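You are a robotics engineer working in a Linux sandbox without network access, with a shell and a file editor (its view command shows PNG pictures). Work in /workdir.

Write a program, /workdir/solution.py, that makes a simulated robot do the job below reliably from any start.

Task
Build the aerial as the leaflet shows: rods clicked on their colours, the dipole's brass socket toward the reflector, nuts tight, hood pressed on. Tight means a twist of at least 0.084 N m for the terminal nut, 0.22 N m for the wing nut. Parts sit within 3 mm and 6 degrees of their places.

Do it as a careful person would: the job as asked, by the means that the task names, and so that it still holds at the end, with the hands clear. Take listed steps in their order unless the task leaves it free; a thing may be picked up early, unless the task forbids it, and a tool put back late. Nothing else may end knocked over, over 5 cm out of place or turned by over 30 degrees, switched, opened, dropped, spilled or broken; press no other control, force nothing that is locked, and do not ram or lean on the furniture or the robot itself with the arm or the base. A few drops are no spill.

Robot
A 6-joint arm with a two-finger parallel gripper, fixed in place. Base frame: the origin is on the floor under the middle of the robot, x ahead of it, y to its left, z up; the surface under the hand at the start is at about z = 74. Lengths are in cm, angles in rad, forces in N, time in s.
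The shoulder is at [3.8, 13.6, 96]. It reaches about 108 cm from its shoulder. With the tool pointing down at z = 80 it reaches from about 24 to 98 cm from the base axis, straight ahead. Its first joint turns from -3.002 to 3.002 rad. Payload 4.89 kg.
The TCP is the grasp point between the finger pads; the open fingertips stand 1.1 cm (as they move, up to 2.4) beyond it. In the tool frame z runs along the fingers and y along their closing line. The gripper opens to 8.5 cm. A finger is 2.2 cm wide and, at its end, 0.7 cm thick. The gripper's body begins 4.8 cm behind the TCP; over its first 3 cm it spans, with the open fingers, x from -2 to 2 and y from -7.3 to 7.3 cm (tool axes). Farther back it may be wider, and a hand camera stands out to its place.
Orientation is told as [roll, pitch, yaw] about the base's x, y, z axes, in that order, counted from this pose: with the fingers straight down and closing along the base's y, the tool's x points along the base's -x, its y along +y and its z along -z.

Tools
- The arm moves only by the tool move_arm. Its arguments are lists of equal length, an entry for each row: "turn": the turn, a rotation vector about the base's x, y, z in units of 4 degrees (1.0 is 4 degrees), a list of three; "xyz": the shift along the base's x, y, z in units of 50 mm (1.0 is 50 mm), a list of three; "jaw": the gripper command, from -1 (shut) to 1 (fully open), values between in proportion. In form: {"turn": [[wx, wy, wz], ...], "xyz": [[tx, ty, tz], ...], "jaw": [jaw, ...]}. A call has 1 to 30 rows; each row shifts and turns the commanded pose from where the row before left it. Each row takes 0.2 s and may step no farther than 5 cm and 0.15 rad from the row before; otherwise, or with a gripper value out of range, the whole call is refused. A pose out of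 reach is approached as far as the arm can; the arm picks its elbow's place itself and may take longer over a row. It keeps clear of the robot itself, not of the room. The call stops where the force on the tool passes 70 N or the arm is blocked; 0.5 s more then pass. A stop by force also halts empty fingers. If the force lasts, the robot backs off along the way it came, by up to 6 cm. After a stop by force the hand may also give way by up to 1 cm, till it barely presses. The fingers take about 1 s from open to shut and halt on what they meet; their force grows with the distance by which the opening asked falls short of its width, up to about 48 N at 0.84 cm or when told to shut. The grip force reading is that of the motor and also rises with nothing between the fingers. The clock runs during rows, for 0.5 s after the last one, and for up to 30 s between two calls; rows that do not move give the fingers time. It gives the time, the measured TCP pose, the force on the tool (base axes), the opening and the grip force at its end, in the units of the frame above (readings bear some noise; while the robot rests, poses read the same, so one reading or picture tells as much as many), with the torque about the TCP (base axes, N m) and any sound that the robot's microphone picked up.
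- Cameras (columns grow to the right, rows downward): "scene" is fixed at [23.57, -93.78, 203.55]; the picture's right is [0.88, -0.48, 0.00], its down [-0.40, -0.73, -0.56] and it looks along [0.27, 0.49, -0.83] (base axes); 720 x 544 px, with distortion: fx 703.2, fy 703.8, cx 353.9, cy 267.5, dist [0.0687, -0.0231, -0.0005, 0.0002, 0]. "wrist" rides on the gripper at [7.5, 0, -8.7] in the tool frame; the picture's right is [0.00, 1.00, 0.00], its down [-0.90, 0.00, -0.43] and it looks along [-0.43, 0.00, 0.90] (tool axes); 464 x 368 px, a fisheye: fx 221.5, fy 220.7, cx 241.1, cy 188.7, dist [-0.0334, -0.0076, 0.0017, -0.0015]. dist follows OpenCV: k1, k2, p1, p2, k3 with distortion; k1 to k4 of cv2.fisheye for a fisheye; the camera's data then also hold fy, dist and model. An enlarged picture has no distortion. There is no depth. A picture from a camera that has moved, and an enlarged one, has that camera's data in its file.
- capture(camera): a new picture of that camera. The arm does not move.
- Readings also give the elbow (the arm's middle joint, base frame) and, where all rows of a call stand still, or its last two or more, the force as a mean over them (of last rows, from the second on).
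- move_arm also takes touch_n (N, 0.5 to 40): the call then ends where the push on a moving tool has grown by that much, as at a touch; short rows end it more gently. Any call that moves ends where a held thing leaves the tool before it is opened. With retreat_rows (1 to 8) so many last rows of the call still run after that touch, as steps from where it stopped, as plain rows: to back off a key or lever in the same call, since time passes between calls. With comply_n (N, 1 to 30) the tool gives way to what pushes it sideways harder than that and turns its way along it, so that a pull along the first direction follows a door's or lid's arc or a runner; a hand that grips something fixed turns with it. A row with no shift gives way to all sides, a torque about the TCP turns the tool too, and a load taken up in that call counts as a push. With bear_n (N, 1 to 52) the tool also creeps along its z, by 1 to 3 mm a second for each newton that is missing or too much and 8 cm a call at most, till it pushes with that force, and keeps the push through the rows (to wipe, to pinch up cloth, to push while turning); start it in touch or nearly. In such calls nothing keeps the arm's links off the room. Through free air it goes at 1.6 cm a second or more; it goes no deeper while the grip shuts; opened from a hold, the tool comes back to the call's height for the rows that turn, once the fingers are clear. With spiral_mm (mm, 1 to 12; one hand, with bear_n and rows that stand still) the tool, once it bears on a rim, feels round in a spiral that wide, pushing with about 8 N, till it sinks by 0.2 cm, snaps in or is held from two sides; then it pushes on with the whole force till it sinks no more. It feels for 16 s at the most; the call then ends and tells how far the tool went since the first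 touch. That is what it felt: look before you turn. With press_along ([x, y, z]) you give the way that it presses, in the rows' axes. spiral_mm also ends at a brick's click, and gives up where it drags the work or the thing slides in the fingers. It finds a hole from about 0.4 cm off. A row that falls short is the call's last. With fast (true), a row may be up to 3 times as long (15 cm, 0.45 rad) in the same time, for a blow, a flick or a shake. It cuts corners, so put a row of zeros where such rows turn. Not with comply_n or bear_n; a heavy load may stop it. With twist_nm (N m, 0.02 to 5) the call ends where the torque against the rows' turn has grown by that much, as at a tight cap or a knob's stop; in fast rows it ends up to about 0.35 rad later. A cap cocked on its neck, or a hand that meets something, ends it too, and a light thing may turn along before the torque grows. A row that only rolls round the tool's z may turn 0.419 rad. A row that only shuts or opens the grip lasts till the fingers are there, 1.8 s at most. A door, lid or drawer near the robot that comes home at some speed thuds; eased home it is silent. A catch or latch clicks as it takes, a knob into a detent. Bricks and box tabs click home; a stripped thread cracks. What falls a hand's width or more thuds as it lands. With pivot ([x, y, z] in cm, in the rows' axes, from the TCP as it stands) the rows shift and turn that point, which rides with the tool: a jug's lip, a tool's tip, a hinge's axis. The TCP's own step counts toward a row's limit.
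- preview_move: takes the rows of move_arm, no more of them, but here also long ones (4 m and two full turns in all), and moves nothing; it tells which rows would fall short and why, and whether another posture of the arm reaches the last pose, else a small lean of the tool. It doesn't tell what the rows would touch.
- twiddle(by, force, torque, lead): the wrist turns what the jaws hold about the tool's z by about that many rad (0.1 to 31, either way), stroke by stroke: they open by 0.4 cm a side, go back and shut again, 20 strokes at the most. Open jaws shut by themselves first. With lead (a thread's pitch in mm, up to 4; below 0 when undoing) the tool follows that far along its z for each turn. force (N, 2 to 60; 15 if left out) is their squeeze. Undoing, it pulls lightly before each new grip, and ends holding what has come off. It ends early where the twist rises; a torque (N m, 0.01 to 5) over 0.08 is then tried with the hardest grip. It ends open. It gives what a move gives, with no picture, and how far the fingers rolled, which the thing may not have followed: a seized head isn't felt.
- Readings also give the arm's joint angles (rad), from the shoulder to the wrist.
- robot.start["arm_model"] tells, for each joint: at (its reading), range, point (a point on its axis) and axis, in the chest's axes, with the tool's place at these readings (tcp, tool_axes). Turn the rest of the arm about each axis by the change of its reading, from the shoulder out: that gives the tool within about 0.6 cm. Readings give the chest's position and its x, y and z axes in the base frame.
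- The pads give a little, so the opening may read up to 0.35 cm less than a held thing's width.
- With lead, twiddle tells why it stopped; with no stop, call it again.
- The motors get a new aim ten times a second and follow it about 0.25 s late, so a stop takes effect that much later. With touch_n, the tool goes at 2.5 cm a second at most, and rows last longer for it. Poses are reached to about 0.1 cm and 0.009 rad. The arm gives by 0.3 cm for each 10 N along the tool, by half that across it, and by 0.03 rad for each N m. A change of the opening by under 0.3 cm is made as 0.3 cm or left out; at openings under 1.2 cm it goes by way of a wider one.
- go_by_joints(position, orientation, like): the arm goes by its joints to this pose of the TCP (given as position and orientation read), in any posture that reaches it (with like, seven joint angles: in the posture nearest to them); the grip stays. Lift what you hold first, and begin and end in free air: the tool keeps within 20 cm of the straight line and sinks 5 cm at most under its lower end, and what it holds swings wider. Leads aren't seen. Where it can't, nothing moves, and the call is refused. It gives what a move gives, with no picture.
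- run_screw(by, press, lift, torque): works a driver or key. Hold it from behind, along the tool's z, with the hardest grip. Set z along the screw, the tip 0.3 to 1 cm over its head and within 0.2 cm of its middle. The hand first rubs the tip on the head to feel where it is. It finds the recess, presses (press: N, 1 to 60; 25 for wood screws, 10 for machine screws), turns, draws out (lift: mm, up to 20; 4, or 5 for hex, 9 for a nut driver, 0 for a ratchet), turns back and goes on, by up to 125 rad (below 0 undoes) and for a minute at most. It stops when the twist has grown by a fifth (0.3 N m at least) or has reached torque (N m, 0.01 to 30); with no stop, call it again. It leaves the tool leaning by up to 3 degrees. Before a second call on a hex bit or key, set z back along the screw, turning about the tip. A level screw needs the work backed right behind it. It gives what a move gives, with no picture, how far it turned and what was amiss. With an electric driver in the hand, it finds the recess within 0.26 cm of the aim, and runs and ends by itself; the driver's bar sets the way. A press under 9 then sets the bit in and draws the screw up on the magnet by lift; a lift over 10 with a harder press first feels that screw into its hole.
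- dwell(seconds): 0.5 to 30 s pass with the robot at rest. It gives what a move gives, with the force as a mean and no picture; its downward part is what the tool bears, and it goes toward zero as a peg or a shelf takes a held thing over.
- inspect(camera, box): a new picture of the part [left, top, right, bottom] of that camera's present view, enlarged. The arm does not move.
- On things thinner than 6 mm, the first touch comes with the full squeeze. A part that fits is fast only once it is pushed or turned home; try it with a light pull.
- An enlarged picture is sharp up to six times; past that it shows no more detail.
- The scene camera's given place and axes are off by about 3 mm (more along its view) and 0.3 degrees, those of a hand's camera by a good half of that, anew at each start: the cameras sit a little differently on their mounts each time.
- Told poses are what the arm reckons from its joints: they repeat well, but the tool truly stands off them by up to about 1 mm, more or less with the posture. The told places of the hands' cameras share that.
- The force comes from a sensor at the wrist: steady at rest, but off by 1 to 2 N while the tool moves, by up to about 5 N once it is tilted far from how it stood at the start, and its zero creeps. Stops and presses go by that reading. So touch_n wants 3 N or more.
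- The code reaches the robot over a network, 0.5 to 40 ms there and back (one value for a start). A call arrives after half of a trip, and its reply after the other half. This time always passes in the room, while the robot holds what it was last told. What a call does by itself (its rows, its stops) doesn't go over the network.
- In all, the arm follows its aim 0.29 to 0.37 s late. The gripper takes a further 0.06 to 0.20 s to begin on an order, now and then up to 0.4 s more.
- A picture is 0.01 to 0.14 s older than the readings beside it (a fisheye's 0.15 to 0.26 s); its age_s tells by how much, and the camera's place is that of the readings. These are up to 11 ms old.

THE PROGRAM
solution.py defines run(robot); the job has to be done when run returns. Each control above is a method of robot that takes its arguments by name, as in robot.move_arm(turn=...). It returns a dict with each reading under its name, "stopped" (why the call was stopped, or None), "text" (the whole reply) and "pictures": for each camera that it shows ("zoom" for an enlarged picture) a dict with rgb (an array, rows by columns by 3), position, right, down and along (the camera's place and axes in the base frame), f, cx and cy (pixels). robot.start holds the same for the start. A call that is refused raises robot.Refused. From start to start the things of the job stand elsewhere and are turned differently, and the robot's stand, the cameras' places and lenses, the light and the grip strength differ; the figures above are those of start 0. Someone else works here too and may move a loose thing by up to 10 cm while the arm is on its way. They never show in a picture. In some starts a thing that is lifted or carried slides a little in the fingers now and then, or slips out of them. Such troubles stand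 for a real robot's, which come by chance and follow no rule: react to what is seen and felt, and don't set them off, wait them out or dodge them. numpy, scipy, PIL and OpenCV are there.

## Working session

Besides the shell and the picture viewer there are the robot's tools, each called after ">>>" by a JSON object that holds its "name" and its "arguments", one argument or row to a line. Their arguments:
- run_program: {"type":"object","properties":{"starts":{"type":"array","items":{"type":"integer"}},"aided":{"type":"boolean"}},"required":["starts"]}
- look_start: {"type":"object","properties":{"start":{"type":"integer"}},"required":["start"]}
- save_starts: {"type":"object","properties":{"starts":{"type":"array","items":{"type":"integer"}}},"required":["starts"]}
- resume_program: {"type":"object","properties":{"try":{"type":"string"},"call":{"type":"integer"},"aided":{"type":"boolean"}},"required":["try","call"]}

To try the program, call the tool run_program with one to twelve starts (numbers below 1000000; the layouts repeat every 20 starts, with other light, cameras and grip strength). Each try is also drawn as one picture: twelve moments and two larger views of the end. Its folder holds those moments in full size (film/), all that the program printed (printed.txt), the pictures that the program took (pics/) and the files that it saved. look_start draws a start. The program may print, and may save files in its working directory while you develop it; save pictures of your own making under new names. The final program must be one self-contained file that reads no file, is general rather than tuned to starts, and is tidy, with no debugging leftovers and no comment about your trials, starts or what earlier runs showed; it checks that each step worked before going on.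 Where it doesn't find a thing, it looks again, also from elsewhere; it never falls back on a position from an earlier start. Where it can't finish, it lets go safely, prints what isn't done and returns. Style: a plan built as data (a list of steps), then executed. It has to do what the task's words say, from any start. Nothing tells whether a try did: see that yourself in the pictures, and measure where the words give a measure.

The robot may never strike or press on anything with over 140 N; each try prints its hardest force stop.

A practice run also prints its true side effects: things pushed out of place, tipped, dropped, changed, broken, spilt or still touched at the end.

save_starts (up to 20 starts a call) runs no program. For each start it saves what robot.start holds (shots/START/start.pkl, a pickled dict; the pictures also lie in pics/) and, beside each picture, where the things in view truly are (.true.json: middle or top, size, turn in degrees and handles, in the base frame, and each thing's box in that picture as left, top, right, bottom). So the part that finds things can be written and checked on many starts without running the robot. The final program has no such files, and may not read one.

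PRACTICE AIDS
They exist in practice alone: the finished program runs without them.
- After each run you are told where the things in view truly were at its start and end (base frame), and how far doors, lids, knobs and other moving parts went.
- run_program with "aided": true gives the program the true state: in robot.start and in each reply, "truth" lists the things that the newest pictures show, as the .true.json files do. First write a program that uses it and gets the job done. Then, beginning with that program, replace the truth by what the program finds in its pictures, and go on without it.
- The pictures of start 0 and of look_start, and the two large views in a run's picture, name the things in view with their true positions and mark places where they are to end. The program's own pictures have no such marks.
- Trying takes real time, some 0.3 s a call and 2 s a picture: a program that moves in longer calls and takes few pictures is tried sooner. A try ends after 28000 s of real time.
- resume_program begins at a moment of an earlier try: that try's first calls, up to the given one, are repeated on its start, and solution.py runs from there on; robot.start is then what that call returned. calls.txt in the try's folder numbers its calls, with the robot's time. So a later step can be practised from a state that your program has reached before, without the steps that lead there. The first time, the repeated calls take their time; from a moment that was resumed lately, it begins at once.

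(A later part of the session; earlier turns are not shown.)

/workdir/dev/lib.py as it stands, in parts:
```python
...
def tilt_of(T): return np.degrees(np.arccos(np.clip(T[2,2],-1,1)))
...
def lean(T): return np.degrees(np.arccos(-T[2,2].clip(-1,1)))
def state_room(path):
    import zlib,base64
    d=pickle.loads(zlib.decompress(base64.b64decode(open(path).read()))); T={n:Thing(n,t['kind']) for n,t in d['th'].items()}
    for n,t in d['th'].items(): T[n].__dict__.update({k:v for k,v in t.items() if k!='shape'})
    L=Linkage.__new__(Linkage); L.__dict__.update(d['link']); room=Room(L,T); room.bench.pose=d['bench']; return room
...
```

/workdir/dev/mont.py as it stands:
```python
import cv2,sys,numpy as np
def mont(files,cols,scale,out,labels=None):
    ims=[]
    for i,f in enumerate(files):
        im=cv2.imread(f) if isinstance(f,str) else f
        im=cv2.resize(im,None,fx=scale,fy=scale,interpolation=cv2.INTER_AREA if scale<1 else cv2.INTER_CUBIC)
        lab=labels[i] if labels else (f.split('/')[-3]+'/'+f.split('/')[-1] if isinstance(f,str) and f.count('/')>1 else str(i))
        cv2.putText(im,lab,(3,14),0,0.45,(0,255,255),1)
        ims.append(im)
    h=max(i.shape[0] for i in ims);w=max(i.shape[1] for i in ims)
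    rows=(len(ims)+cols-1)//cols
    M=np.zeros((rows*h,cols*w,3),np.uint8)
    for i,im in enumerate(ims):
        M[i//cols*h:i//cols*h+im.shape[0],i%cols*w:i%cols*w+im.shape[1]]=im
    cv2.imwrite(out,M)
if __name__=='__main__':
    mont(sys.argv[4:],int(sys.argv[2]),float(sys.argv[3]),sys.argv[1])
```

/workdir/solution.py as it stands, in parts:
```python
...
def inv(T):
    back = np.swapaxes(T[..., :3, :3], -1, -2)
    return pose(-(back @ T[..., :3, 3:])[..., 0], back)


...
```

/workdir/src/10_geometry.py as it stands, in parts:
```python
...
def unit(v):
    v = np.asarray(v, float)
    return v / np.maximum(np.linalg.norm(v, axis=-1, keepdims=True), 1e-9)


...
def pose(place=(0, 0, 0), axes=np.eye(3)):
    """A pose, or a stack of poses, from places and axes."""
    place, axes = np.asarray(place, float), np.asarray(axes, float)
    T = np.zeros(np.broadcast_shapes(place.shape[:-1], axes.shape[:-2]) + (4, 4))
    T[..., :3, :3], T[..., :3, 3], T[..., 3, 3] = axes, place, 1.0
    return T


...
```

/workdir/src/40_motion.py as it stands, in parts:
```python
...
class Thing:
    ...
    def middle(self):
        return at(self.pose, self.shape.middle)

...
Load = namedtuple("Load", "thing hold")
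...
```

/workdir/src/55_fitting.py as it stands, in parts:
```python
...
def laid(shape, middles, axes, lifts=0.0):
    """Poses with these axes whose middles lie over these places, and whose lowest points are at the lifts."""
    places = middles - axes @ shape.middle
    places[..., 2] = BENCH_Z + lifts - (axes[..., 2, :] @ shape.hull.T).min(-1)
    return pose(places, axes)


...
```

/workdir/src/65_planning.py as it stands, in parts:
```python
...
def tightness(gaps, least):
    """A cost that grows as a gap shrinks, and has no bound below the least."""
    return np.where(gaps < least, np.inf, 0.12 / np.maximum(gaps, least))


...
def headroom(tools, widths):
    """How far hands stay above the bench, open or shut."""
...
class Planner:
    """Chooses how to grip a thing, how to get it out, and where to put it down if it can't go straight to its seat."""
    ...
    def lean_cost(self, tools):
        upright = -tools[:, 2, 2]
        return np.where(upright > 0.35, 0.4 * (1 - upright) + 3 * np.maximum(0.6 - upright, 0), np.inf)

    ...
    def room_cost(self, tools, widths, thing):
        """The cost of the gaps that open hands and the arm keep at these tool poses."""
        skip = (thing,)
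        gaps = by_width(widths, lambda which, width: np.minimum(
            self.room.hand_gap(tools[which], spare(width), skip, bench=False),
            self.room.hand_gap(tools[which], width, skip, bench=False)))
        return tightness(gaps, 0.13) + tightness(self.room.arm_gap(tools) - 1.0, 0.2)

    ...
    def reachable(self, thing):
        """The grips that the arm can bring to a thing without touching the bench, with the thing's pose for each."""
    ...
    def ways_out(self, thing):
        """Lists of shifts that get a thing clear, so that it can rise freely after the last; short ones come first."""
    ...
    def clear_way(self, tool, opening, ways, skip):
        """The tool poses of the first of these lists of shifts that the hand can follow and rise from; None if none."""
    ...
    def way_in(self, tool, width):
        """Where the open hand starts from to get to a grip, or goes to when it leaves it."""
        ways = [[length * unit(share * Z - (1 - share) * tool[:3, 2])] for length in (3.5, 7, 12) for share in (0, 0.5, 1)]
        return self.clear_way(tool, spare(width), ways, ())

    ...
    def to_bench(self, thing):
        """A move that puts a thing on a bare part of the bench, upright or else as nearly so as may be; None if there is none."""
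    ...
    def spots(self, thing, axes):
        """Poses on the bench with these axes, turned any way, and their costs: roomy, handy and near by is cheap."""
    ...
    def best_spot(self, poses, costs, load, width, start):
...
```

```bash
cd /workdir && cat src/60_eyes.py
```

```text
# ---------------------------------------------------------------- looking

PLAN_AXIS = np.arange(-170.0, 171.0)
PLAN = np.stack([*np.meshgrid(PLAN_AXIS, PLAN_AXIS), np.full((len(PLAN_AXIS),) * 2, BENCH_Z)], -1)


def greenish(rgb):
    shades = np.log(rgb + 4.0)
    over_red, over_blue = shades[..., 1] - shades[..., 0], shades[..., 1] - shades[..., 2]
    return (over_red > 0.2) & (over_red < 0.75) & (over_blue > -0.03) & (over_red + 2 * over_blue > 0.38) & (rgb[..., 1] > 35)


def green_plan(picture):
    """A picture as a plan of the bench's level: 1 where it shows green, below 0 where it doesn't, 0 outside it."""
    local = carry(inv(camera_of(picture)), PLAN)
    flat = local[..., :2] / np.maximum(local[..., 2:], 1e-3)
    square = np.minimum(np.square(flat).sum(-1, keepdims=True), 1.5)
    stretch = 1 + np.polyval([*picture.get("dist", (0, 0))[1::-1], 0], square)
    pixels = np.clip(flat * stretch * picture["f"] + [picture["cx"], picture["cy"]], -9, 9999)
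    green = greenish(cv2.GaussianBlur(picture["rgb"], (0, 0), 1.2)).astype(np.float32)
    return cv2.remap(1.4 * green - 0.4, pixels.astype(np.float32), None, cv2.INTER_LINEAR)


def bench_in(pictures):
    """The bench's pose, with y pointing away from the robot; None if too little of it shows."""
    plans = np.array([green_plan(picture) for picture in pictures])
    plan = np.where(plans.max(0) > 0, plans.max(0), plans.min(0))
    best, found = 0.4, None
    for axes in rot(np.radians(np.arange(-180.0, 0))[:, None] * Z):
        places = PLAN @ axes.T
        askew = cv2.remap(plan, (places[..., :2] - PLAN_AXIS[0]).astype(np.float32), None, cv2.INTER_LINEAR)
        cover = cv2.blur(askew, tuple(int(n) for n in 2 * BENCH_HALF), borderType=cv2.BORDER_CONSTANT)
        if cover.max() > best:
            best, found = cover.max(), pose(places.reshape(-1, 3)[cover.argmax()], axes)
    if found is not None and inv(found)[1, 3] > 0:
        found = found @ pose(axes=rot(np.pi * Z))
    return found


SIGHTS = unit([(-0.09, 0.45, 1), (-0.58, 0, 1), (-0.09, -0.45, 1)])
SURVEY_FLOOR = 102.5
FOUND = 0.2
LEVEL = (0.5, 0.5, 0.005, 0.001, 0.001, 0.05)
NUDGED = (0.1, 0.1, 0.005, 0.003, 0.003, 0.01)
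PINCHED = (0.02, 0.05, 0.002, 0.0005, 0.002, 0.0005)
SLID = (0.1, 0.05, 0.1, 0.0005, 0.05, 0.0005)
LOOSE = (0.3, 0.3, 0.3, 0.15, 0.15, 0.15)


class Eyes:
    """Finds things with the wrist camera and keeps their poses in the room up to date."""

    def __init__(self, robot, arm, room):
        self.robot, self.arm, self.room = robot, arm, room
        self.lens = robot.start["pictures"]["wrist"]
        self.mount = inv(arm.tool) @ camera_of(self.lens)
        self.correction, self.gains = pose(), np.ones(3)
        self.dice = np.random.default_rng(1)

    def known(self, *skip):
        return [self.room.bench] + self.room.others(*skip)

    def view(self, target, radius):
        """An enlarged picture of what lies within a radius of the target."""
        local = at(inv(self.arm.tool @ self.mount), target)
        angle = np.arctan2(np.hypot(*local[:2]), local[2])
        angle *= 1 + np.polyval([*self.lens["dist"][::-1], 0], angle ** 2)
        half = np.clip(self.lens["f"] * np.arctan(radius / np.linalg.norm(local)), 39, 130)
        middle = np.array([self.lens["cx"], self.lens["cy"]]) + self.lens["f"] * angle * unit(local[:2])
        middle = np.clip(middle, half, np.array(self.lens["rgb"].shape[1::-1]) - half)
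        reply = self.robot.inspect(camera="wrist", box=np.r_[middle - half, middle + half].tolist())
        view = View(reply["pictures"]["zoom"], self.arm.tool, self.arm.opening)
        view.adjust(self.correction, self.gains)
        return view

    def stances(self, target, sights, yaws, tilts, distances):
        """Sets of tool poses, each set with one orientation, that have the target in these sights; and how awkward each is."""
        outward = target - self.room.linkage.base
        yaw, tilt, distance = np.array(list(itertools.product(yaws, np.radians(tilts), distances))).T[..., None]
        azimuth = np.arctan2(outward[1], outward[0])
        axes = rot(azimuth * Z) @ rot(-tilt * Y) @ rot(yaw * Z) @ TOOL_DOWN
        places = target - (distance[..., None] * sights + self.mount[:3, 3]) @ np.swapaxes(axes, 1, 2)
        return pose(places, axes[:, None]), (0.1 * np.abs(yaw - yaws[0]) + 0.4 * np.abs(tilt) + 0.6 * np.log(distance))[:, 0]

    def find_bench(self):
        picture = self.robot.start["pictures"]["scene"]
        for _ in range(3):
            self.room.bench.pose = bench_in([picture])
            if self.room.bench.pose is not None:
                return picture
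            inward = unit((self.room.linkage.base - self.arm.aim[:3, 3]) * [1, 1, 0])
            self.arm.move(shifted(self.arm.aim, 5 * inward + 8 * Z), rest=2)
            picture = self.robot.capture(camera="scene")["pictures"]["scene"]
        raise Setback("the bench is not to be seen")

    def overview(self, yaw):
        """Views of the whole bench, taken from above everything on it."""
        targets = [(x, -18, 0) for x in np.linspace(-50, 50, 5)] + [(x, 14, 0) for x in np.linspace(50, -50, 5)]
        targets = carry(self.room.bench.pose, targets)
        first = np.linalg.norm(targets - self.arm.aim[:3, 3], axis=1).argmin()
        views, balls = [], hand_balls(FULL_OPENING)
        self.arm.spread()
        self.arm.travel(self.room.raised(self.arm.aim, SURVEY_FLOOR - BENCH_Z, FULL_OPENING, None))
        for target in np.roll(targets, -first, 0):
            tools, costs = self.stances(target, unit([(-0.14, 0, 1)]), [yaw, 0.0], range(-20, 50, 10), (42, 48, 56))
            tools = tools[:, 0]
            high = (carry(tools, balls[:, :3])[..., 2] - balls[:, 3]).min(-1) > SURVEY_FLOOR
            costs[~high | (self.room.gap(tools, FULL_OPENING) < 2.5)] = np.inf
            if np.isfinite(costs.min()):
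                self.arm.travel(tools[costs.argmin()])
                views.append(self.view(target, 26))
        return views

    def begin(self):
        """Finds the bench, the light and the things; returns the views that show them."""
        scene = self.find_bench()
        views = self.overview(0.0)
        refined = bench_in([scene] + [view.picture for view in views])
        self.room.bench.pose = self.room.bench.pose if refined is None else refined
        pixels = np.concatenate([view.small[self.room.inland(view.floor()) > 2] for view in views])
        self.gains = BENCH_GREEN / np.median(pixels[greenish(pixels)], 0)
        for view in views:
            view.adjust(self.correction, self.gains)
        self.identify(views)
        return views

    def survey(self):
        """Looks over the whole bench again, with the camera turned another way."""
        self.identify(self.overview(self.dice.uniform(-1.2, 1.2)))

    def search(self, thing, views):
        return Search(thing, views, self.known(thing), self.dice)

    def gone(self, thing, views):
        quality, seen = self.search(thing, views).quality(thing.pose)
        return seen > 0.6 and quality < 0

    def identify(self, views):
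        """Seeks each thing that has no pose yet or is no longer where it was; doubtful finds get a second search."""
        loose = [t for t in self.room.things.values() if not t.built]
        for thing in [t for t in loose if t.pose is not None and self.gone(t, views)]:
            thing.pose = None
        sought = [t for t in loose if t.pose is None]
        for _ in range(2):
            doubtful = []
            for thing in sought:
                search = self.search(thing, views)
                guesses, thing.pose = thing.guesses(), None
                T = search.run(lambda places: self.room.open_bench(places) & thing.possible(places), guesses)
                quality, seen = (0, 0) if T is None else search.quality(T)
                if quality > FOUND and seen > 0.4:
                    thing.pose = fit_edges(thing.shape, T, views, self.known(), LEVEL, 0.8)[0] if thing.kind in FLAT else T
                doubtful += [thing] * int(quality < 0.5)
            sought = doubtful

    def calibrate(self, earlier):
        """Sees the jig from several sides, which gives its pose and how the camera sits; then corrects the earlier views."""
        jig, views = self.room.things["jig"], []
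        for yaw, x in ((-1.6, 14.0), (0.0, 2.0), (1.6, 8.0)):
            target = at(jig.pose, (x, 0, BOOM_TOP))
            tools, costs = self.stances(target, SIGHTS, [yaw, 0.7 * yaw, 0.4 * yaw], (0, 15, 30), (19, 24))
            costs[self.room.gap(tools, FULL_OPENING).min(-1) < 2.5] = np.inf
            for tool in tools[costs.argmin()] if np.isfinite(costs.min()) else []:
                self.arm.travel(tool)
                views += [self.view(target, 10), self.view(target, 5)]
        self.correction = fit_mount(jig, views, self.known(jig), self.gains)
        for view in earlier:
            view.adjust(self.correction, self.gains)
        for thing in self.room.others(jig):
            freedom = LEVEL if thing.kind in FLAT else LOOSE
            thing.pose = fit_edges(thing.shape, thing.pose, earlier, self.known(thing), freedom, 0.6)[0]

    def viewpoints(self, thing, yaw):
        """Three tool poses from which as much as may be of a thing shows."""
        target, shape = thing.middle(), thing.shape
        yaws = wrap(yaw + np.radians([0, 45, -45, 90, -90, 135, -135]))
        tools, costs = self.stances(target, SIGHTS, yaws, (0, 15, 30, 45), (21, 26, 33))
        marks = carry(thing.pose, shape.skin[self.dice.permutation(len(shape.skin))[:50], :3]) + 0.2 * Z
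        near = [t for t in self.room.others(thing) if t.distance(target[None], 20)[0] < 20]
        best, chosen = np.inf, None
        for i in np.argsort(costs):
            if costs[i] < best and self.room.gap(tools[i], FULL_OPENING).min() > 2.2:
                hidden = [np.any([t.shape.hides(carry(inv(t.pose), marks), at(inv(t.pose), eye)) for t in near], 0)
                          for eye in at(tools[i], self.mount[:3, 3])]
                best, chosen = min((best, chosen), (costs[i] + 1.5 * np.mean(hidden), i), key=lambda pair: pair[0])
        if chosen is None:
            raise Setback("the %s can't be seen from near by" % thing.name)
        return tools[chosen]

    def follow(self, things, views):
        """Seeks near by those of the things that the views show to have moved."""
        for thing in [t for t in things if not t.built and t.pose is not None and self.gone(t, views)]:
            search, before = self.search(thing, views), thing.middle()
            T = search.run(lambda places: np.linalg.norm(places - before, axis=-1) < 14 + thing.shape.radius)
            thing.pose = T if T is not None and search.quality(T)[0] > FOUND + 0.1 else None

    def study(self, thing, yaw=0.0):
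        """Measures a thing's pose from close by; tells whether it was there to be measured."""
        before, wide, close = thing.middle(), [], []
        self.arm.spread()
        tools = self.viewpoints(thing, yaw)
        for tool in tools if gap(self.arm.aim, tools[0])[0] < gap(self.arm.aim, tools[-1])[0] else tools[::-1]:
            self.arm.travel(tool)
            wide.append(self.view(before, max(11, thing.shape.radius + 2)))
            close.append(self.view(before, min(thing.shape.radius + 1.6, 4.8)))
        self.follow([thing] + self.room.others(thing), wide)
        if thing.pose is None or np.linalg.norm(thing.middle() - before) > 1.5:
            return False
        views = close + wide if thing.shape.radius > 4 else close
        search = self.search(thing, views)
        T = search.run(lambda places: np.linalg.norm(places - before, axis=-1) < 3 + 0.3 * thing.shape.radius, [thing.pose], 2000)
        T, edges = self.settled(thing, *fit_edges(thing.shape, T, views, self.known(thing), LOOSE), views)
        thing.pose = self.right_way_round(thing, T, search, close)
        if search.quality(thing.pose)[0] < FOUND or edges < 0.25:
            thing.missed.append(before)
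            thing.pose = None
        return thing.pose is not None and np.linalg.norm(thing.middle() - before) < 1.5

    def settled(self, thing, T, edges, views):
        """The pose laid flat on the bench, where that fits the edges about as well and clashes with nothing."""
        upward = T[:3, :3] @ max(rests_of(thing.kind)[:, 2], key=lambda up: up @ T[2, :3])
        if upward[2] < 0.985 or lowest(thing.shape, T) > 0.3:
            return T, edges
        flat = laid(thing.shape, at(T, thing.shape.middle), rot(swing_onto(upward, Z)) @ T[:3, :3])
        flat, share = fit_edges(thing.shape, flat, views, self.known(thing), (0.3, 0.3, 0.02, 0.001, 0.001, 0.1), 0.2)
        free = self.room.clearance(carry(flat, thing.shape.outline), 0.0, (thing,), bench=False) > -0.1
        return (flat, share) if free and share > 0.85 * edges else (T, edges)

    def locate(self, thing):
        """Measures a thing's pose, seeking it over the whole bench if need be."""
        for attempt in range(6):
            if thing.pose is None:
                self.survey()
            if thing.pose is not None and self.study(thing, self.dice.uniform(-1.5, 1.5) * (attempt > 1)):
                return
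        raise Setback("the %s is not to be found" % thing.name)

    def still_there(self, thing):
        """Whether a picture of what lies before the fingers agrees with a thing's pose."""
        views = [self.view(self.focus(thing, thing.pose), min(thing.shape.radius + 1.5, 5))]
        T, edges = fit_edges(thing.shape, thing.pose, views, self.known(thing), NUDGED, 0.4, views[0].camera[:3, :3])
        quality, seen = self.search(thing, views).quality(T)
        moved = np.linalg.norm(at(T, thing.shape.middle) - thing.middle())
        return seen < 0.15 or (quality > 0 and edges > 0.2 and moved < 0.35)

    def in_hand(self, thing, hold):
        """How a thing sits in the fingers: as supposed but for a small sideways error, unless it has clearly slid."""
        tool, shape, known = self.arm.tool, thing.shape, self.known(thing)
        views = [self.view(self.focus(thing, tool @ hold), min(shape.radius + 1.5, 5))]
        level = tool[:3, :3]
        near, share = fit_edges(shape, tool @ hold, views, known, PINCHED, 0.15, level)
        far, better = max((fit_edges(shape, tool @ hold, views, known, SLID, reach, level) for reach in (0.5, 1.2)),
                          key=lambda fit: fit[1])
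        self.last = near, share, far, better
        return inv(tool) @ (far if better > 1.25 * share and better > 0.3 else near)

    def focus(self, thing, T):
        """The point of a thing's length that is nearest to the fingers."""
        along = at(inv(T), self.arm.tool[:3, 3])[1]
        return at(T, thing.shape.middle + Y * np.clip(along, *both(max(thing.shape.high[1] - 4, 0))))

    @staticmethod
    def right_way_round(thing, T, search, views):
        """Tells apart the poses of a thing that have almost the same outline."""
        if thing.kind == "dipole":
            twins = np.array([T, T @ pose(axes=rot(np.pi * Z))])
            return twins[search.weigh(twins)[0].argmax()]
        if thing.kind == "nut":
            T = turned(T, np.pi * T[:3, 0], at(T, thing.shape.middle)) if knurl_lead(T, views) < 0 else T
            level = unit(np.cross(Z, T[:3, 2])) if abs(T[2, 2]) < 0.95 else T[:3, 1]
            return pose(T[:3, 3], np.c_[np.cross(level, T[:3, 2]), level, T[:3, 2]])
        return T
```

```bash
cd /workdir && cat dev/harness.py dev/mk.sh dev/s1.py dev/t14.py dev/lib.py dev/two.sh dev/z.py dev/collect.py; ls runs | tail -50
```

```text
# ======================= development harness (not part of the solution)
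import pickle,base64,zlib,time,traceback
def f2(x,n=2): return '['+' '.join('%.*f'%(n,v) for v in np.ravel(x))+']'
def lean(T): return np.degrees(np.arccos(np.clip(-T[2,2],-1,1)))
def tilt_of(T): return np.degrees(np.arccos(np.clip(T[2,2],-1,1)))
LOG=open('log.txt','w')
def log(*a): print('%4d'%ROBOT.n,*a,file=LOG,flush=True)
def say(*a): log(*a); print('%4d'%ROBOT.n,*a)
class Spy:
    def __init__(s,robot,n=0): s.r=robot; s.n=n; s.start=robot.start; s.Refused=robot.Refused; s.truth=[]; s.ops=s.op=[]
    def __getattr__(s,name):
        f=getattr(s.r,name)
        def call(**k):
            r=f(**k); s.n+=1; s.ops=(s.ops+[r.get('opening')])[-4:]; s.op=s.ops; s.truth=r.get('truth') or s.truth
            o={a:b for a,b in k.items() if a not in('turn','xyz','jaw','camera','box')}
            t=r.get('text',''); extra=[l for l in t.split('\n') if any(w in l.lower() for w in('sound','click','thud','crack','stopp','rolled','sank','sink','spiral','first touch','reach'))]
            if name!='inspect' and (o and o!={'touch_n':5} and name!='dwell' or r.get('stopped') or extra) and 'position' in r:
                log('   ',name,o,len(k.get('jaw',[])),'p',f2(r['position']),'F',f2(r['wrist_force'],1),'M',f2(r['moment']),'op',r['opening'],(r.get('stopped') or '').split(';')[0].replace('the force on the tool changed by as much as was asked','touch'),' | '.join(e for e in extra if not e.startswith('stopped'))[:400])
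            return r
        return call
def trace(cls,name,show):
    f=getattr(cls,name)
    def g(s,*a,**k):
        pre=show(s,*a) if show else None
        r=f(s,*a,**k)
        if pre: pre(r)
        return r
    setattr(cls,name,g)
def rel(A,B,axes=np.eye(3),c=(0,0,0)): return f2((at(A,c)-at(B,c))@axes)+f2(np.degrees(rotvec(A[:3,:3]@B[:3,:3].T))@axes,1)
NAMES={'reflector bar':'reflector','balun board':'balun','wing nut':'wing nut','folded dipole':'dipole','terminal nut':'nut','weather hood':'hood'}
def vs(t,T):
    c=[x for x in ROBOT.truth if 'size' in x and (NAMES.get(x['name'])==t.kind or x['name']=='director rod' and t.kind.endswith('rod') and abs(x['size'][1]-ROD_LENGTHS[t.kind[:-4]])<.1)]
    if not c or T is None: return ''
    m=at(T,t.shape.middle); x=min(c,key=lambda x:np.linalg.norm(m-x['centre'])); return 'ERR %s tilt %d/%d'%(f2(m-x['centre']),round(tilt_of(T)),x['tilt'])
trace(Eyes,'study',lambda s,t,*a:lambda r:log('study',t.name,r,*(() if t.pose is None else (f2(t.middle(),1),'tilt %d lift %.2f'%(tilt_of(t.pose),lowest(t.shape,t.pose)),vs(t,t.pose)))))
trace(Eyes,'identify',lambda s,*a:lambda r:log('identify missing',[n for n,t in s.room.things.items() if t.pose is None]))
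trace(Eyes,'in_hand',lambda s,t,H:lambda r:log('  in_hand',t.name,'near',rel(s.last[0],s.arm.tool@H,s.arm.tool[:3,:3],t.shape.middle),'%.2f'%s.last[1],'far',rel(s.last[2],s.arm.tool@H,s.arm.tool[:3,:3],t.shape.middle),'%.2f'%s.last[3],vs(t,s.arm.tool@r)))
trace(Hands,'pick',lambda s,t,m:(log('pick',t.name,'w%.2f lean %d/%d'%(m.width,lean(m.way_in[1]),lean(m.target@inv(m.hold))),'hold',f2(at(m.hold,t.shape.middle)),'out',f2((m.way_out[-1]-m.way_in[1])[:3,3],1),'to',f2(m.target[:3,3],1),'tilt %d'%tilt_of(m.target)),lambda r:log('  gripped',s.arm.gripped))[1])
_init=Setback.__init__
Setback.__init__=lambda s,*a:(say('SETBACK',*a,'op',ROBOT.op),_init(s,*a))[1]
def save(B,name):
    keep=B.arm.robot; B.arm.robot=B.eyes.robot=None
    th={n:dict(t.__dict__,shape=None) for n,t in B.things.items()}; a=dict(B.arm.__dict__,room=None,load=B.arm.load and (B.arm.load.thing.name,B.arm.load.hold),reply={k:v for k,v in B.arm.reply.items() if k!='pictures'})
    e=dict(B.eyes.__dict__,arm=None,room=None); e['lens']=dict(e['lens'],rgb=np.zeros(e['lens']['rgb'].shape,np.uint8))
    open('state_%s.txt'%name.replace(' ','_'),'wb').write(base64.b64encode(zlib.compress(pickle.dumps(dict(th=th,a=a,e=e,link=B.room.linkage.__dict__,bench=B.room.bench.pose,n=ROBOT.n,own={k:v for k,v in B.__dict__.items() if k not in('things','room','arm','eyes','planner','hands')})))))
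    B.arm.robot=B.eyes.robot=keep; log('=== state',name)
def restore(robot,blob):
    d=pickle.loads(zlib.decompress(base64.b64decode(blob))); B=Builder.__new__(Builder); robot.n=d['n']; B.__dict__.update(d['own'])
    B.things={n:Thing(n,t['kind']) for n,t in d['th'].items()}
    for n,t in d['th'].items(): B.things[n].__dict__.update({k:v for k,v in t.items() if k!='shape'})
    L=Linkage.__new__(Linkage); L.__dict__.update(d['link']); B.room=Room(L,B.things); B.room.bench.pose=d['bench']
    B.arm=Arm.__new__(Arm); B.arm.__dict__.update(d['a'],robot=robot,room=B.room); l=B.arm.load; B.arm.load=l and Load(B.things[l[0]],l[1])
    B.eyes=Eyes.__new__(Eyes); B.eyes.__dict__.update(d['e'],robot=robot,arm=B.arm,room=B.room)
    B.planner=Planner(B.room); B.hands=Hands(B.arm,B.eyes,B.planner); return B
def run(robot):
    global ROBOT
    ROBOT=Spy(robot); B=restore(ROBOT,STATE) if STATE else Builder(ROBOT)
    script(B)
def retry(B,f,*a):
    for k in range(4):
        try: B.hands.free(); return f(*a)
        except Setback: pass
    raise RuntimeError('gave up')
def height(B,seat): return (B.arm.tool@B.arm.load.hold-seat)[:3,3]
def snap(B,p,r=3): B.eyes.view(p,r)
#!/bin/bash
# mk.sh script.py [state file]: builds a development solution.py; prints the call to resume from
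cd /workdir; cat src/*.py dev/harness.py $1 > solution.py
if [ -n "$2" ]; then echo "STATE='$(cat $2)'" >> solution.py; python3 -c "
import pickle,zlib,base64;print('resume at call',pickle.loads(zlib.decompress(base64.b64decode(open('$2').read())))['n'])"; else echo "STATE=None" >> solution.py; fi
python3 -m py_compile solution.py
def script(B):
    T=B.things; a=B.arm; H=B.hands; retry(B,B.clear,T['jig']); save(B,'clear')
    def go():
        B.seat=seat=H.fetch(T['reflector'],B.seat_of(T['reflector'])); H.hover(seat,2.2)
    retry(B,go); save(B,'refl'); seat=B.seat
    a.move(H.tool_for(seat,-.05),step=.2,touch_n=4); say(f2(height(B,seat)))
    if height(B,seat)[2]>.3: a.move(a.aim,rest=9,bear_n=8,spiral_mm=4); say(f2(height(B,seat)),a.reply['text'][-500:])
    H.let_go(seat); T['reflector'].built=True; snap(B,seat[:3,3]); save(B,'refl done')
    def go():
        B.seat=seat=H.fetch(T['wing nut'],B.seat_of(T['wing nut'])); H.hover(seat,1.4)
    retry(B,go); save(B,'wing')
# dry run of the planner over a whole build
exec(open('/workdir/dev/lib.py').read())
for run in sys.argv[1:]:
    room=state_room(run) if run.endswith(".txt") else offline_room(run); P=Planner(room); TH=room.things; jig=TH['jig']; t0=time.time(); out=[]
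    def desc(m,th): return 'w%.1f l%d/%d o%d'%(m.width,lean(m.way_in[1]),lean(m.target@inv(m.hold)),gap(m.way_in[1],m.way_out[-1])[0])
    def aside(th,depth=0):
        m=P.to_bench(th)
        if m is None:
            b=P.in_the_way(th); s='BLOCKED by %s '%(b and b.name)
            return s+(aside(b,1)+' then '+aside(th,1) if b and not depth else '')
        s='[%d>%d %s]'%(tilt_of(th.pose),tilt_of(m.target),desc(m,th)); th.pose=m.target; return s
    for n in list(SEATS)[1:]:
        if room.off_site(carry(TH[n].pose,TH[n].shape.outline)).min()<1: out.append('clear '+n+aside(TH[n]))
    for n in SEATS:
        th=TH[n]; s=n[:6]
        for k in range(4):
            m=P.to_seat(th,jig.pose@pose(SEATS[n]))
            if m: s+=' '+desc(m,th); break
            s+=aside(th)
        else: s+=' FAILED'
        th.pose=jig.pose@pose(SEATS[n]); th.built=True; out.append(s)
    print(run[-2:],int(time.time()-t0),'; '.join(out),flush=True)
import os; os.environ["OMP_NUM_THREADS"]=os.environ["OPENBLAS_NUM_THREADS"]="1"
import glob,pickle,json,time,sys,os
sys.path.insert(0,'/workdir/dev')
exec(''.join(open(f).read()+'\n\n' for f in sorted(glob.glob('/workdir/src/*.py'))))
from mont import mont
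import meas
def loadset(run):
    d=pickle.load(open(run+'/meta.pkl','rb')); F=sorted(glob.glob(run+'/pics/*zoom.png'),key=lambda f:int(os.path.basename(f).split('_')[0]))
    d['views']=[View(meas.load(f),m['tool'],m['opening']) for f,m in zip(F,d['meta'])]
    for v,m in zip(d['views'],d['meta']): v.tag=m['tag']
    px=np.concatenate([v.small.reshape(-1,3)[::7] for v in d['views'] if v.tag=='survey' or v.tag[0]=='wide']).astype(float)
    L=np.log(px+4); a=L[:,1]-L[:,0]; b=L[:,1]-L[:,2]; m=(a>.22)&(b>-.02)&(a+2*b>.4)&(a<.7)
    d['gains']=BENCH_GREEN/np.median(px[m],0)
    for v in d['views']: v.adjust(pose(),d['gains'])
    return d
def draw(v,things,scale=1,known=()):
    im=cv2.resize(v.rgb[...,::-1].copy(),None,fx=scale,fy=scale,interpolation=cv2.INTER_CUBIC)
    im=(255*(im/255.)**.75).astype(np.uint8)
    for t in things:
        if t.pose is None: continue
        dep=v.expect([k for k in list(things)+list(known) if k is not t and k.pose is not None])[0].ravel()
        P,n,w=contour(t.shape,t.pose,v,dep)
        for p,ww in zip(v.project(P)[0],w): cv2.circle(im,tuple(int(x) for x in (p+.5)*scale-.5+.5),1 if scale>1 else 0,(255,0,255) if ww>.3 else (255,255,0),-1)
    return im
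NAMES={'reflector bar':'reflector','balun board':'balun','wing nut':'wing nut','folded dipole':'dipole','terminal nut':'nut','weather hood':'hood','narrow board':'board','short batten':'short batten','long batten':'long batten','leaflet':'leaflet'}
def kind_of(t):
    if t['name']=='director rod': return {round(l,1):c+' rod' for c,l in ROD_LENGTHS.items()}[t['size'][1]]
    return NAMES.get(t['name'])
def tilt_of(T): return np.degrees(np.arccos(np.clip(T[2,2],-1,1)))
ORDER=['jig','leaflet','board','long batten','short batten','dipole']+[c+' rod' for c in ROD_LENGTHS]+['reflector','hood','balun','nut','nut','wing nut']
def surveyed(run,quiet=True):
    d=loadset(run); V=[v for v in d['views'] if v.tag=='survey']; n=int(run.split('start')[1])%20
    B=Thing('bench'); B.pose=bench_in([pickle.load(open(f'/workdir/shots/{n}/start.pkl','rb'))['pictures']['scene']]+[v.picture for v in V])
    dice=np.random.default_rng(0); known=[B]
    allowed=lambda P:(BENCH_HALF-np.abs(carry(inv(B.pose),P)[...,:2])).min(-1)>0
    for k in ORDER:
        t0=time.time(); th=Thing(k); S=Search(th,V,known,dice); T=S.run(allowed)
        if T is None: print(k,'none'); continue
        th.pose=T; q=S.quality(T); known.append(th)
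        tr=sorted([t for t in d['truth'] if kind_of(t)==k],key=lambda t:np.linalg.norm(t['centre']-th.middle())); th.truth=tr[0] if tr else None
        bad=tr and (np.linalg.norm(th.middle()-tr[0]['centre'])>.7+(k=='leaflet') or abs(tilt_of(T)-tr[0]['tilt'])>15)
        if bad or not quiet: print('%-13s q %.2f seen %.1f tilt %3.0f lift %.1f t %.1f'%(k,*q,tilt_of(T),lowest(th.shape,T),time.time()-t0),(th.middle()-tr[0]['centre']).round(1) if tr else th.middle().round(1),tr[0]['tilt'] if tr else '')
    d['known']=known; return d
def fitted(run):
    d=loadset(run); f=pickle.load(open(run+'/fit.pkl','rb')); d['known']=[]; d['C']=f['C']
    for k,T,tr in f['known']:
        th=Thing(k); th.pose=T; th.truth=tr; d['known'].append(th)
    for v in d['views']: v.adjust(f['C'],d['gains'])
    return d
def asmeas(v): return dict(position=v.eye,right=v.camera[:3,0],down=v.camera[:3,1],along=v.camera[:3,2],f=v.f,cx=v.centre[0],cy=v.centre[1],bgr=v.rgb[...,::-1].copy())
def closeups(d,name,which='tight',k=0):
    i=[i for i,t in enumerate(d['parts']) if kind_of(t)==name][k]
    return [v for v in d['views'] if v.tag==(which,i)],d['parts'][i]
def load2(run):
    d=pickle.load(open(run+'/meta2.pkl','rb')); F=sorted(glob.glob(run+'/pics/*zoom.png'),key=lambda f:int(os.path.basename(f).split('_')[0]))
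    d['views']=[View(meas.load(f),m['tool'],m['opening']) for f,m in zip(F,d['meta'])]
    for v,m in zip(d['views'],d['meta']): v.tag=m['tag']; v.adjust(d['C'],d['gains'])
    d['B']=Thing('bench'); d['B'].pose=d['bench']; d['things']={}
    for n,T in d['poses'].items():
        th=Thing(n,'nut' if n.startswith('nut') else n); th.pose=T; d['things'][n]=th
    return d
def truth_of(d,th,T=None):
    T=th.pose if T is None else T
    tr=[t for t in d['truth'] if kind_of(t)==th.kind]
    if not tr or T is None: return None
    return min(tr,key=lambda t:np.linalg.norm(t['centre']-at(T,th.shape.middle)))
def offline_eyes(d):
    room=Room(None,{n:Thing(n,'nut' if n.startswith('nut') else n) for n in d['poses']}); room.bench.pose=d['bench']
    E=Eyes.__new__(Eyes); E.room=room; E.dice=np.random.default_rng(1); E.gains=d['gains']; E.correction=d['C']; return E
def offline_room(run):
    d=pickle.load(open(run+'/meta2.pkl','rb')); G=pickle.load(open(run+'/gt.pkl','rb'))
    st=pickle.load(open('/workdir/shots/%d/start.pkl'%(int(run.split('start')[1])%20),'rb'))
    N={'nut 1':'first nut','nut 2':'second nut'}
    room=Room(Linkage(st),{N.get(n,n):Thing(N.get(n,n),'nut' if n in N else n) for n in G}); room.bench.pose=d['bench']
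    for n,T in G.items(): room.things[N.get(n,n)].pose=T
    return room
def lean(T): return np.degrees(np.arccos(-T[2,2].clip(-1,1)))
def state_room(path):
    import zlib,base64
    d=pickle.loads(zlib.decompress(base64.b64decode(open(path).read()))); T={n:Thing(n,t['kind']) for n,t in d['th'].items()}
    for n,t in d['th'].items(): T[n].__dict__.update({k:v for k,v in t.items() if k!='shape'})
    L=Linkage.__new__(Linkage); L.__dict__.update(d['link']); room=Room(L,T); room.bench.pose=d['bench']; return room
def zooms(run):
    F=sorted(glob.glob(run+'/pics/*zoom.png'),key=lambda f:int(f.split('/')[-1].split('_')[0]))
    return dict(zip([int(l.split()[0]) for l in open(run+'/calls.txt') if l.split()[-1]=='inspect'][-len(F):],F))
#!/bin/bash
# two.sh script runs... : halves on two cpus
S=$1; shift; A=("$@"); n=$(( (${#A[@]}+1)/2 ))
timeout 560 python3 $S "${A[@]:0:$n}" > tmp/a.txt 2>&1 &
timeout 560 python3 $S "${A[@]:$n}" > tmp/b.txt 2>&1; wait; cat tmp/a.txt tmp/b.txt
# z.py run cols scale calls... : montage of the zoom pictures of these calls (a-b ranges allowed)
import sys,glob; sys.path.insert(0,'/workdir/dev'); from mont import mont
run=sys.argv[1] if sys.argv[1]!='-' else sorted(glob.glob('/workdir/runs/*'))[-1]
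F=sorted(glob.glob(run+'/pics/*zoom.png'),key=lambda f:int(f.split('/')[-1].split('_')[0]))
D=dict(zip([int(l.split()[0]) for l in open(run+'/calls.txt') if l.split()[-1]=='inspect'][-len(F):],F)); sel=[]
for a in sys.argv[4:]:
    lo,hi=map(int,(a.split('-')*2)[:2]); sel+=[n for n in D if lo<=n<=hi]
mont([D[n] for n in sel],int(sys.argv[2]),float(sys.argv[3]),'/workdir/tmp/m1.png',[str(n) for n in sel])
import pickle,time
ORDER=['jig','leaflet','board','long batten','short batten','dipole']+[c+' rod' for c in ROD_LENGTHS]+['reflector','hood','balun','nut 1','nut 2','wing nut']
NAMES={'reflector bar':'reflector','balun board':'balun','wing nut':'wing nut','folded dipole':'dipole','terminal nut':'nut','weather hood':'hood','narrow board':'board','short batten':'short batten','long batten':'long batten','leaflet':'leaflet'}
def kind_of(t):
    if t['name']=='director rod': return {round(l,1):c+' rod' for c,l in ROD_LENGTHS.items()}[t['size'][1]]
    return NAMES.get(t['name'])
def run(robot):
    meta=[]; truth={}; tag=['survey']
    room=Room(Linkage(robot.start),{n:Thing(n,'nut' if n.startswith('nut') else n) for n in ORDER}); a=Arm(robot,room); E=Eyes(robot,a,room)
    insp=robot.inspect
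    def inspect(**k):
        r=insp(**k); meta.append(dict(tag=tag[0],tool=a.tool,opening=a.opening,truth=[t for t in r.get('truth',[]) if 'size' in t]))
        for t in r.get('truth',[]):
            if 'size' in t: truth[(t['name'],*t['centre'])]=t
        return r
    class R: pass
    E.robot=R(); E.robot.inspect=inspect; E.robot.start=robot.start; E.robot.capture=robot.capture
    E.begin(); first={n:t.pose for n,t in room.things.items()}
    room.things['jig'].built=True
    tag[0]=('calib',0); E.calibrate(); e=E.mount[:3,3]
    tr=list(truth.values()); nuts=[t for t in tr if kind_of(t)=='nut']; bad=[]
    for th in room.things.values():
        if th.kind in FLAT: continue
        c=[t for t in tr if kind_of(t)==th.kind]
        if th.kind=='nut': c=nuts[int(th.name[-1])-1:]
        if not c: bad.append('no truth '+th.name); continue
        if th.pose is None or np.linalg.norm(th.middle()-c[0]['centre'])>1.2:
            if th.kind!='nut': bad.append(th.name)
            th.pose=pose(np.array(c[0]['centre'])-th.shape.middle)
        th.centre=np.array(c[0]['centre'])
    parts=sorted([t for t in room.others() if hasattr(t,'centre')],key=lambda t:at(inv(room.bench.pose),t.middle())[0])
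    for t in parts:
        tag[0]=(t.name,0)
        try:
            for tool in E.viewpoints(t,0.0):
                a.travel(tool); E.view(t.centre,max(11,t.shape.radius+2)); E.view(t.centre,min(t.shape.radius+1.6,4.8))
        except Setback as s: bad.append((t.name,s))
    print(bad)
    pickle.dump(dict(meta=meta,truth=list(truth.values()),C=E.correction,gains=E.gains,bench=room.bench.pose,first=first,poses={n:t.pose for n,t in room.things.items()}),open('meta2.pkl','wb'))
002_start1
003_start0
004_start0
005_start0
006_start0
007_start0
008_start0
009_start0
010_start0
011_start0
012_start0
013_start0
014_start0
015_start0
016_start0
017_start0
018_start14
018_start5
019_start20
019_start21
019_start22
019_start23
019_start24
019_start26
019_start27
019_start28
019_start29
019_start30
019_start31
019_start32
020_start31
021_start20
021_start31
022_start20
022_start31
023_start41
023_start42
023_start43
023_start44
023_start46
023_start47
023_start48
023_start49
023_start50
023_start51
024_start20
025_start20
026_start20
```

```bash
cd /workdir && cat > dev/t17.py <<'EOF'
# why does a flip fail?
exec(open('/workdir/dev/lib.py').read())
room=state_room('runs/024_start20/state_found.txt'); P=Planner(room); TH=room.things
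for name in sys.argv[1:]:
  th=TH[name]
  for rep in range(3):
    t0=time.time()
    tools,grips=P.reachable(th); axes=np.eye(3)
    there=laid(th.shape,np.zeros(3),axes)@grips.tool
    costs=grips.cost+P.lean_cost(there)+0.3*tightness(headroom(there,grips.width),.1)
    ok=np.flatnonzero(np.isfinite(costs))
    out=unit((th.middle()-room.linkage.base)*[1,1,0])
    print(name,'tilt',tilt_of(th.pose).round(),'r',np.linalg.norm((th.middle()-room.linkage.base)[:2]).round(),'axis.out',(out@th.pose[:3,2]).round(2),'grips',len(costs),'finite',np.isfinite(grips.cost).sum(),'flip',len(ok))
    rc=P.room_cost(tools[ok],grips.width[ok],th); print('  room ok',np.isfinite(rc).sum(),'ways',len(P.ways_out(th)))
    ways=P.ways_out(th); sp=P.spots(th,axes); print('  spots',np.isfinite(sp[1]).sum())
    for i in ok[np.argsort(costs[ok]+rc)][:min(4,np.isfinite(rc).sum())]:
        w=grips.width[i]; wi=P.way_in(tools[i],w); wo=P.clear_way(tools[i],w,ways,(th,))
        bs=None if wo is None else P.best_spot(*sp,Load(th,inv(grips.tool[i])),w,wo[-1])
        print('   w%.1f lean %d/%d cost %.2f'%(w,lean(tools[i]),lean(there[i]),costs[i]),'in',wi is not None,'out',wo is not None,'spot',bs is not None,'head',headroom(tools[i:i+1],grips.width[i:i+1]).round(2),headroom(there[i:i+1],grips.width[i:i+1]).round(2))
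    m=P.to_bench(th); print('  ->',tilt_of(m.target).round(),'t',round(time.time()-t0,1)); th.pose=m.target
    if tilt_of(th.pose)<5: break
EOF
timeout 500 python3 dev/t17.py "wing nut" "red rod" "orange rod"
```

```text
wing nut tilt 95.0 r 61.0 axis.out -0.28 grips 828 finite 813 flip 1
  room ok 0 ways 14
  spots 1090
  -> 90.0 t 0.6
wing nut tilt 90.0 r 52.0 axis.out 0.19 grips 1924 finite 1407 flip 14
  room ok 0 ways 14
  spots 1090
  -> 90.0 t 0.8
wing nut tilt 90.0 r 52.0 axis.out 0.19 grips 1924 finite 1407 flip 14
  room ok 0 ways 14
  spots 1090
  -> 90.0 t 0.8
red rod tilt 85.0 r 83.0 axis.out 0.52 grips 16196 finite 12131 flip 0Traceback (most recent call last):
  File "/workdir/dev/t17.py", line 14, in <module>
    rc=P.room_cost(tools[ok],grips.width[ok],th); print('  room ok',np.isfinite(rc).sum(),'ways',len(P.ways_out(th)))
  File "<string>", line 1469, in room_cost
  File "<string>", line 609, in arm_gap
  File "<string>", line 589, in clearance
    return umr_minimum(a, axis, None, out, keepdims, initial, where)
ValueError: zero-size array to reduction operation minimum which has no identity
```

```bash
cd /workdir && cat dev/t15.py dev/t16.py; timeout 300 python3 dev/t15.py; cat dev/exp0.py | head -60
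```

```text
exec(open('/workdir/dev/lib.py').read())
for k,side in (('red rod',rot(-np.pi/2*Y)),('nut',rot(-np.pi/2*Y)),('wing nut',rot(np.pi/2*X))):
    t0=time.time(); G=grips_of(k); print(k,len(G.cost),time.time()-t0); sh=SHAPES[k]
    A=laid(sh,np.zeros(3),side)@G.tool; B=laid(sh,np.zeros(3),np.eye(3))@G.tool
    ha,hb=headroom(A,G.width),headroom(B,G.width); la=np.degrees(np.arccos(-A[:,2,2].clip(-1,1))).round(); lb=np.degrees(np.arccos(-B[:,2,2].clip(-1,1))).round()
    for cam in (1,-1):
        s=''
        for l in range(20,75,5):
            m=(la==l)&(lb==90-l)&(A[:,2,0]*cam>0)&(ha>.1)&(hb>.1)
            if m.any(): i=np.flatnonzero(m)[(G.cost+.036/ha+.036/hb)[m].argmin()]; s+=' %d:%.2f(%.2f,%.2f)'%(l,G.cost[i],ha[i],hb[i])
        print('  cam up' if cam>0 else '  cam down',s)
exec(open('/workdir/dev/lib.py').read())
import cProfile,pstats
room=offline_room('runs/023_start50'); P=Planner(room); TH=room.things; jig=TH['jig']
def go():
    for n in ('red rod','yellow rod','first nut','reflector'):
        th=TH[n]; t0=time.time(); m=P.to_seat(th,jig.pose@pose(SEATS[n])); t1=time.time(); m=P.to_bench(th); print(n,t1-t0,time.time()-t1,tilt_of(m.target),m.target[:3,3].round(0),m.target[:3,2].round(1))
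        if n=='red rod':
            th.pose=m.target; tools,grips=P.reachable(th); axes=np.eye(3); there=laid(th.shape,np.zeros(3),axes)@grips.tool
            costs=grips.cost+P.lean_cost(there)+0.3*tightness(headroom(there,grips.width),.1); f=np.isfinite(costs); print('flips',f.sum(),np.isfinite(P.room_cost(tools[f],grips.width[f],th)).sum(),np.sort(room.arm_gap(tools[f]))[::-1][:5],np.sort(room.hand_gap(tools[f],3.5,(th,),False))[::-1][:5])
cProfile.run('go()','tmp/prof'); pstats.Stats('tmp/prof').sort_stats('cumtime').print_stats(22)
red rod 228102 0.40125322341918945
  cam up  45:1.18(1.00,0.17) 50:1.25(1.04,0.16) 55:1.33(1.09,0.17) 60:1.02(0.97,0.19) 65:1.07(1.04,0.22) 70:1.11(0.81,0.26)
  cam down  45:1.18(1.00,0.17) 50:1.25(1.04,0.16) 55:1.33(0.32,0.17)
nut 77376 0.04551362991333008
  cam up  50:1.25(0.14,0.13) 55:1.05(0.12,0.14) 60:1.10(0.15,0.24) 65:0.95(0.14,0.27)
  cam down  50:1.25(0.14,0.13)
wing nut 90176 0.04719400405883789
  cam up  55:0.59(0.13,0.14) 60:0.59(0.24,0.20) 65:0.45(0.15,0.27)
  cam down 
SKIP=('joint angles','elbow','joints allow','chest','position','orientation','wrist_force','moment','opening','grasp_force','t:')
import pickle
def say(a,tag):
    d=a.reply
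    print(tag,'t',d['t'],'p',d['position'],'o',d['orientation'],'F',d['wrist_force'],'M',d['moment'],'op',d['opening'],d['grasp_force'],'|',' / '.join(l[:150].replace('the force on the tool changed by as much as was asked; the commanded pose now lies on the row\'s line, as far along as the tool got','touch') for l in d['text'].split('\n') if not l.startswith(SKIP)))
def grasp(tip,close,approach,width):
    z=unit(approach); y=unit(close); R=np.c_[np.cross(y,z),y,z]
    return pose(np.array(tip,float)-z*fingertip(width),R)
def hand(robot,box=(175,140,305,270)):
    return robot.inspect(camera='wrist',box=list(box))
def szoom(robot,P,rad,cam=None):
    cam=dict(position=np.array([23.57,-93.78,203.55]),right=np.array([0.8756,-0.4831,0]),down=np.array([-0.401,-0.7267,-0.5579]),along=np.array([0.2695,0.4884,-0.8299]),f=703.2,cx=353.9,cy=267.5)
    d=np.array(P)-cam['position']; z=d@cam['along']
    u,v=cam['cx']+cam['f']*(d@cam['right'])/z, cam['cy']+cam['f']*(d@cam['down'])/z; h=cam['f']*rad/z
    return robot.inspect(camera='scene',box=[float(x) for x in (u-h*1.3,v-h,u+h*1.3,v+h)])
def yawm(d): return rot(Z*np.radians(d))
JIG=pose([66.3,4.93,74],yawm(-90))
FLIP=pose(axes=yawm(180))
START={'arm_model':{'at': [0.15778, 0.03019, 0.0, 1.84481, 1.87466, 1.5701, 0.15725], 'range': [[-2.96706, 2.96706], [-1.65806, 1.95477], [0.0, 0.0], [0.03491, 2.86234], [-1.15192, 4.76475], [-2.96706, 2.96706], [-3.05433, 3.05433]], 'point': [[6.0, 0.0, 0.0], [3.83, 13.63, 0.0], [3.83, 13.63, 0.0], [7.16, 0.89, 42.48], [44.09, 6.77, 30.73], [42.1, 19.31, 30.73], [51.97, 20.89, 20.73]], 'axis': [[0.0, 0.0, 1.0], [-0.1572, 0.9876, 0.0], [0.0, 0.0, 0.0], [-0.1572, 0.9876, 0.0], [0.1572, -0.9876, 0.0], [-0.9876, -0.1572, 0.0006], [-0.0007, 0.0006, -1.0]], 'tcp': [51.96, 20.9, 6.52]},'chest position':[0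,0,96]}
TH={k:Thing(k) for k in ('jig','leaflet','short batten')}
TH['jig'].pose=JIG; TH['leaflet'].pose=pose([96.2,-9.2,74],yawm(-80));TH['short batten'].pose=pose([62.8,-35,74],yawm(-90))
LK=Linkage(START); ROOM=Room(LK,TH)
def go(a,P):
    path=ROOM.route(ROOM.raised(a.aim,0,a.opening,None) if 0 else a.aim,ROOM.raised(P,10,a.opening,None),a.opening)
    if path is None: print('NO ROUTE',LK.solve(P)[:2],ROOM.gap(P[None],a.opening),ROOM.gap(a.aim[None],a.opening)); raise SystemExit
    a.move(*path,P,step=4.9,swing=.149)
def best(g,*Ts):
    c=[g,g@FLIP]
    sc=[min(min(ROOM.arm_gap((T@x)[None])[0],1)*5+ROOM.hand_gap((T@x)[None],2,skip=(TH['jig'],))[0]*0-abs(LK.solve(T@x)[0][5])+(T@x)[2,0]*0.5 for T in Ts) for x in c]
    return c[int(np.argmax(sc))]
def pick(a,G,pre,back=3,name='',squeeze=0):
    a.jaw=2*pre/FULL_OPENING-1
    go(a,shifted(G,-back*G[:3,2]))
    a.move(G,touch_n=6,step=.5); say(a,name+' down')
    a.set_jaws(squeeze,3); say(a,name+' shut')
    a.move(shifted(a.aim,Z*1),step=.5); a.move(shifted(a.aim,Z*9))
def over(a,G,h=2):
    go(a,shifted(G,Z*h))
def flipgrasp(close,up,top,c1,th,width):
    # up: part direction that is up now; top: direction that is to be up; c1: finger's lowest corner at the pick
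    ap=-np.sin(th)*top-np.cos(th)*up; e=-np.cos(th)*top+np.sin(th)*up
    return grasp(np.array(c1)+1.1*e,close,ap,width)
def setdown(a,robot,S,g,pre):
    G=S@g; over(a,G,1.5); hand(robot)
    a.move(shifted(G,-Z*.6),touch_n=4,step=.2); say(a,'setdown'); print('  goal',G[:3,3].round(2))
    a.set_jaws(pre); a.move(shifted(a.aim,-4*a.aim[:3,2])); hand(robot)
    a.move(shifted(a.aim,6*Z))
def bestspot(g,p):
    c=[pose(p,yawm(y)) for y in range(0,360,15)]
    return max(c,key=lambda S:min(ROOM.gap((S@g)[None],3)[0],0)*5+min(ROOM.arm_gap((S@g)[None])[0],3)-abs(LK.solve(S@g)[0][5])*.3-abs(LK.solve(S@g)[0][4]-1.57))/workdir/dev/t15.py:10: RuntimeWarning: divide by zero encountered in divide
  if m.any(): i=np.flatnonzero(m)[(G.cost+.036/ha+.036/hb)[m].argmin()]; s+=' %d:%.2f(%.2f,%.2f)'%(l,G.cost[i],ha[i],hb[i])
```

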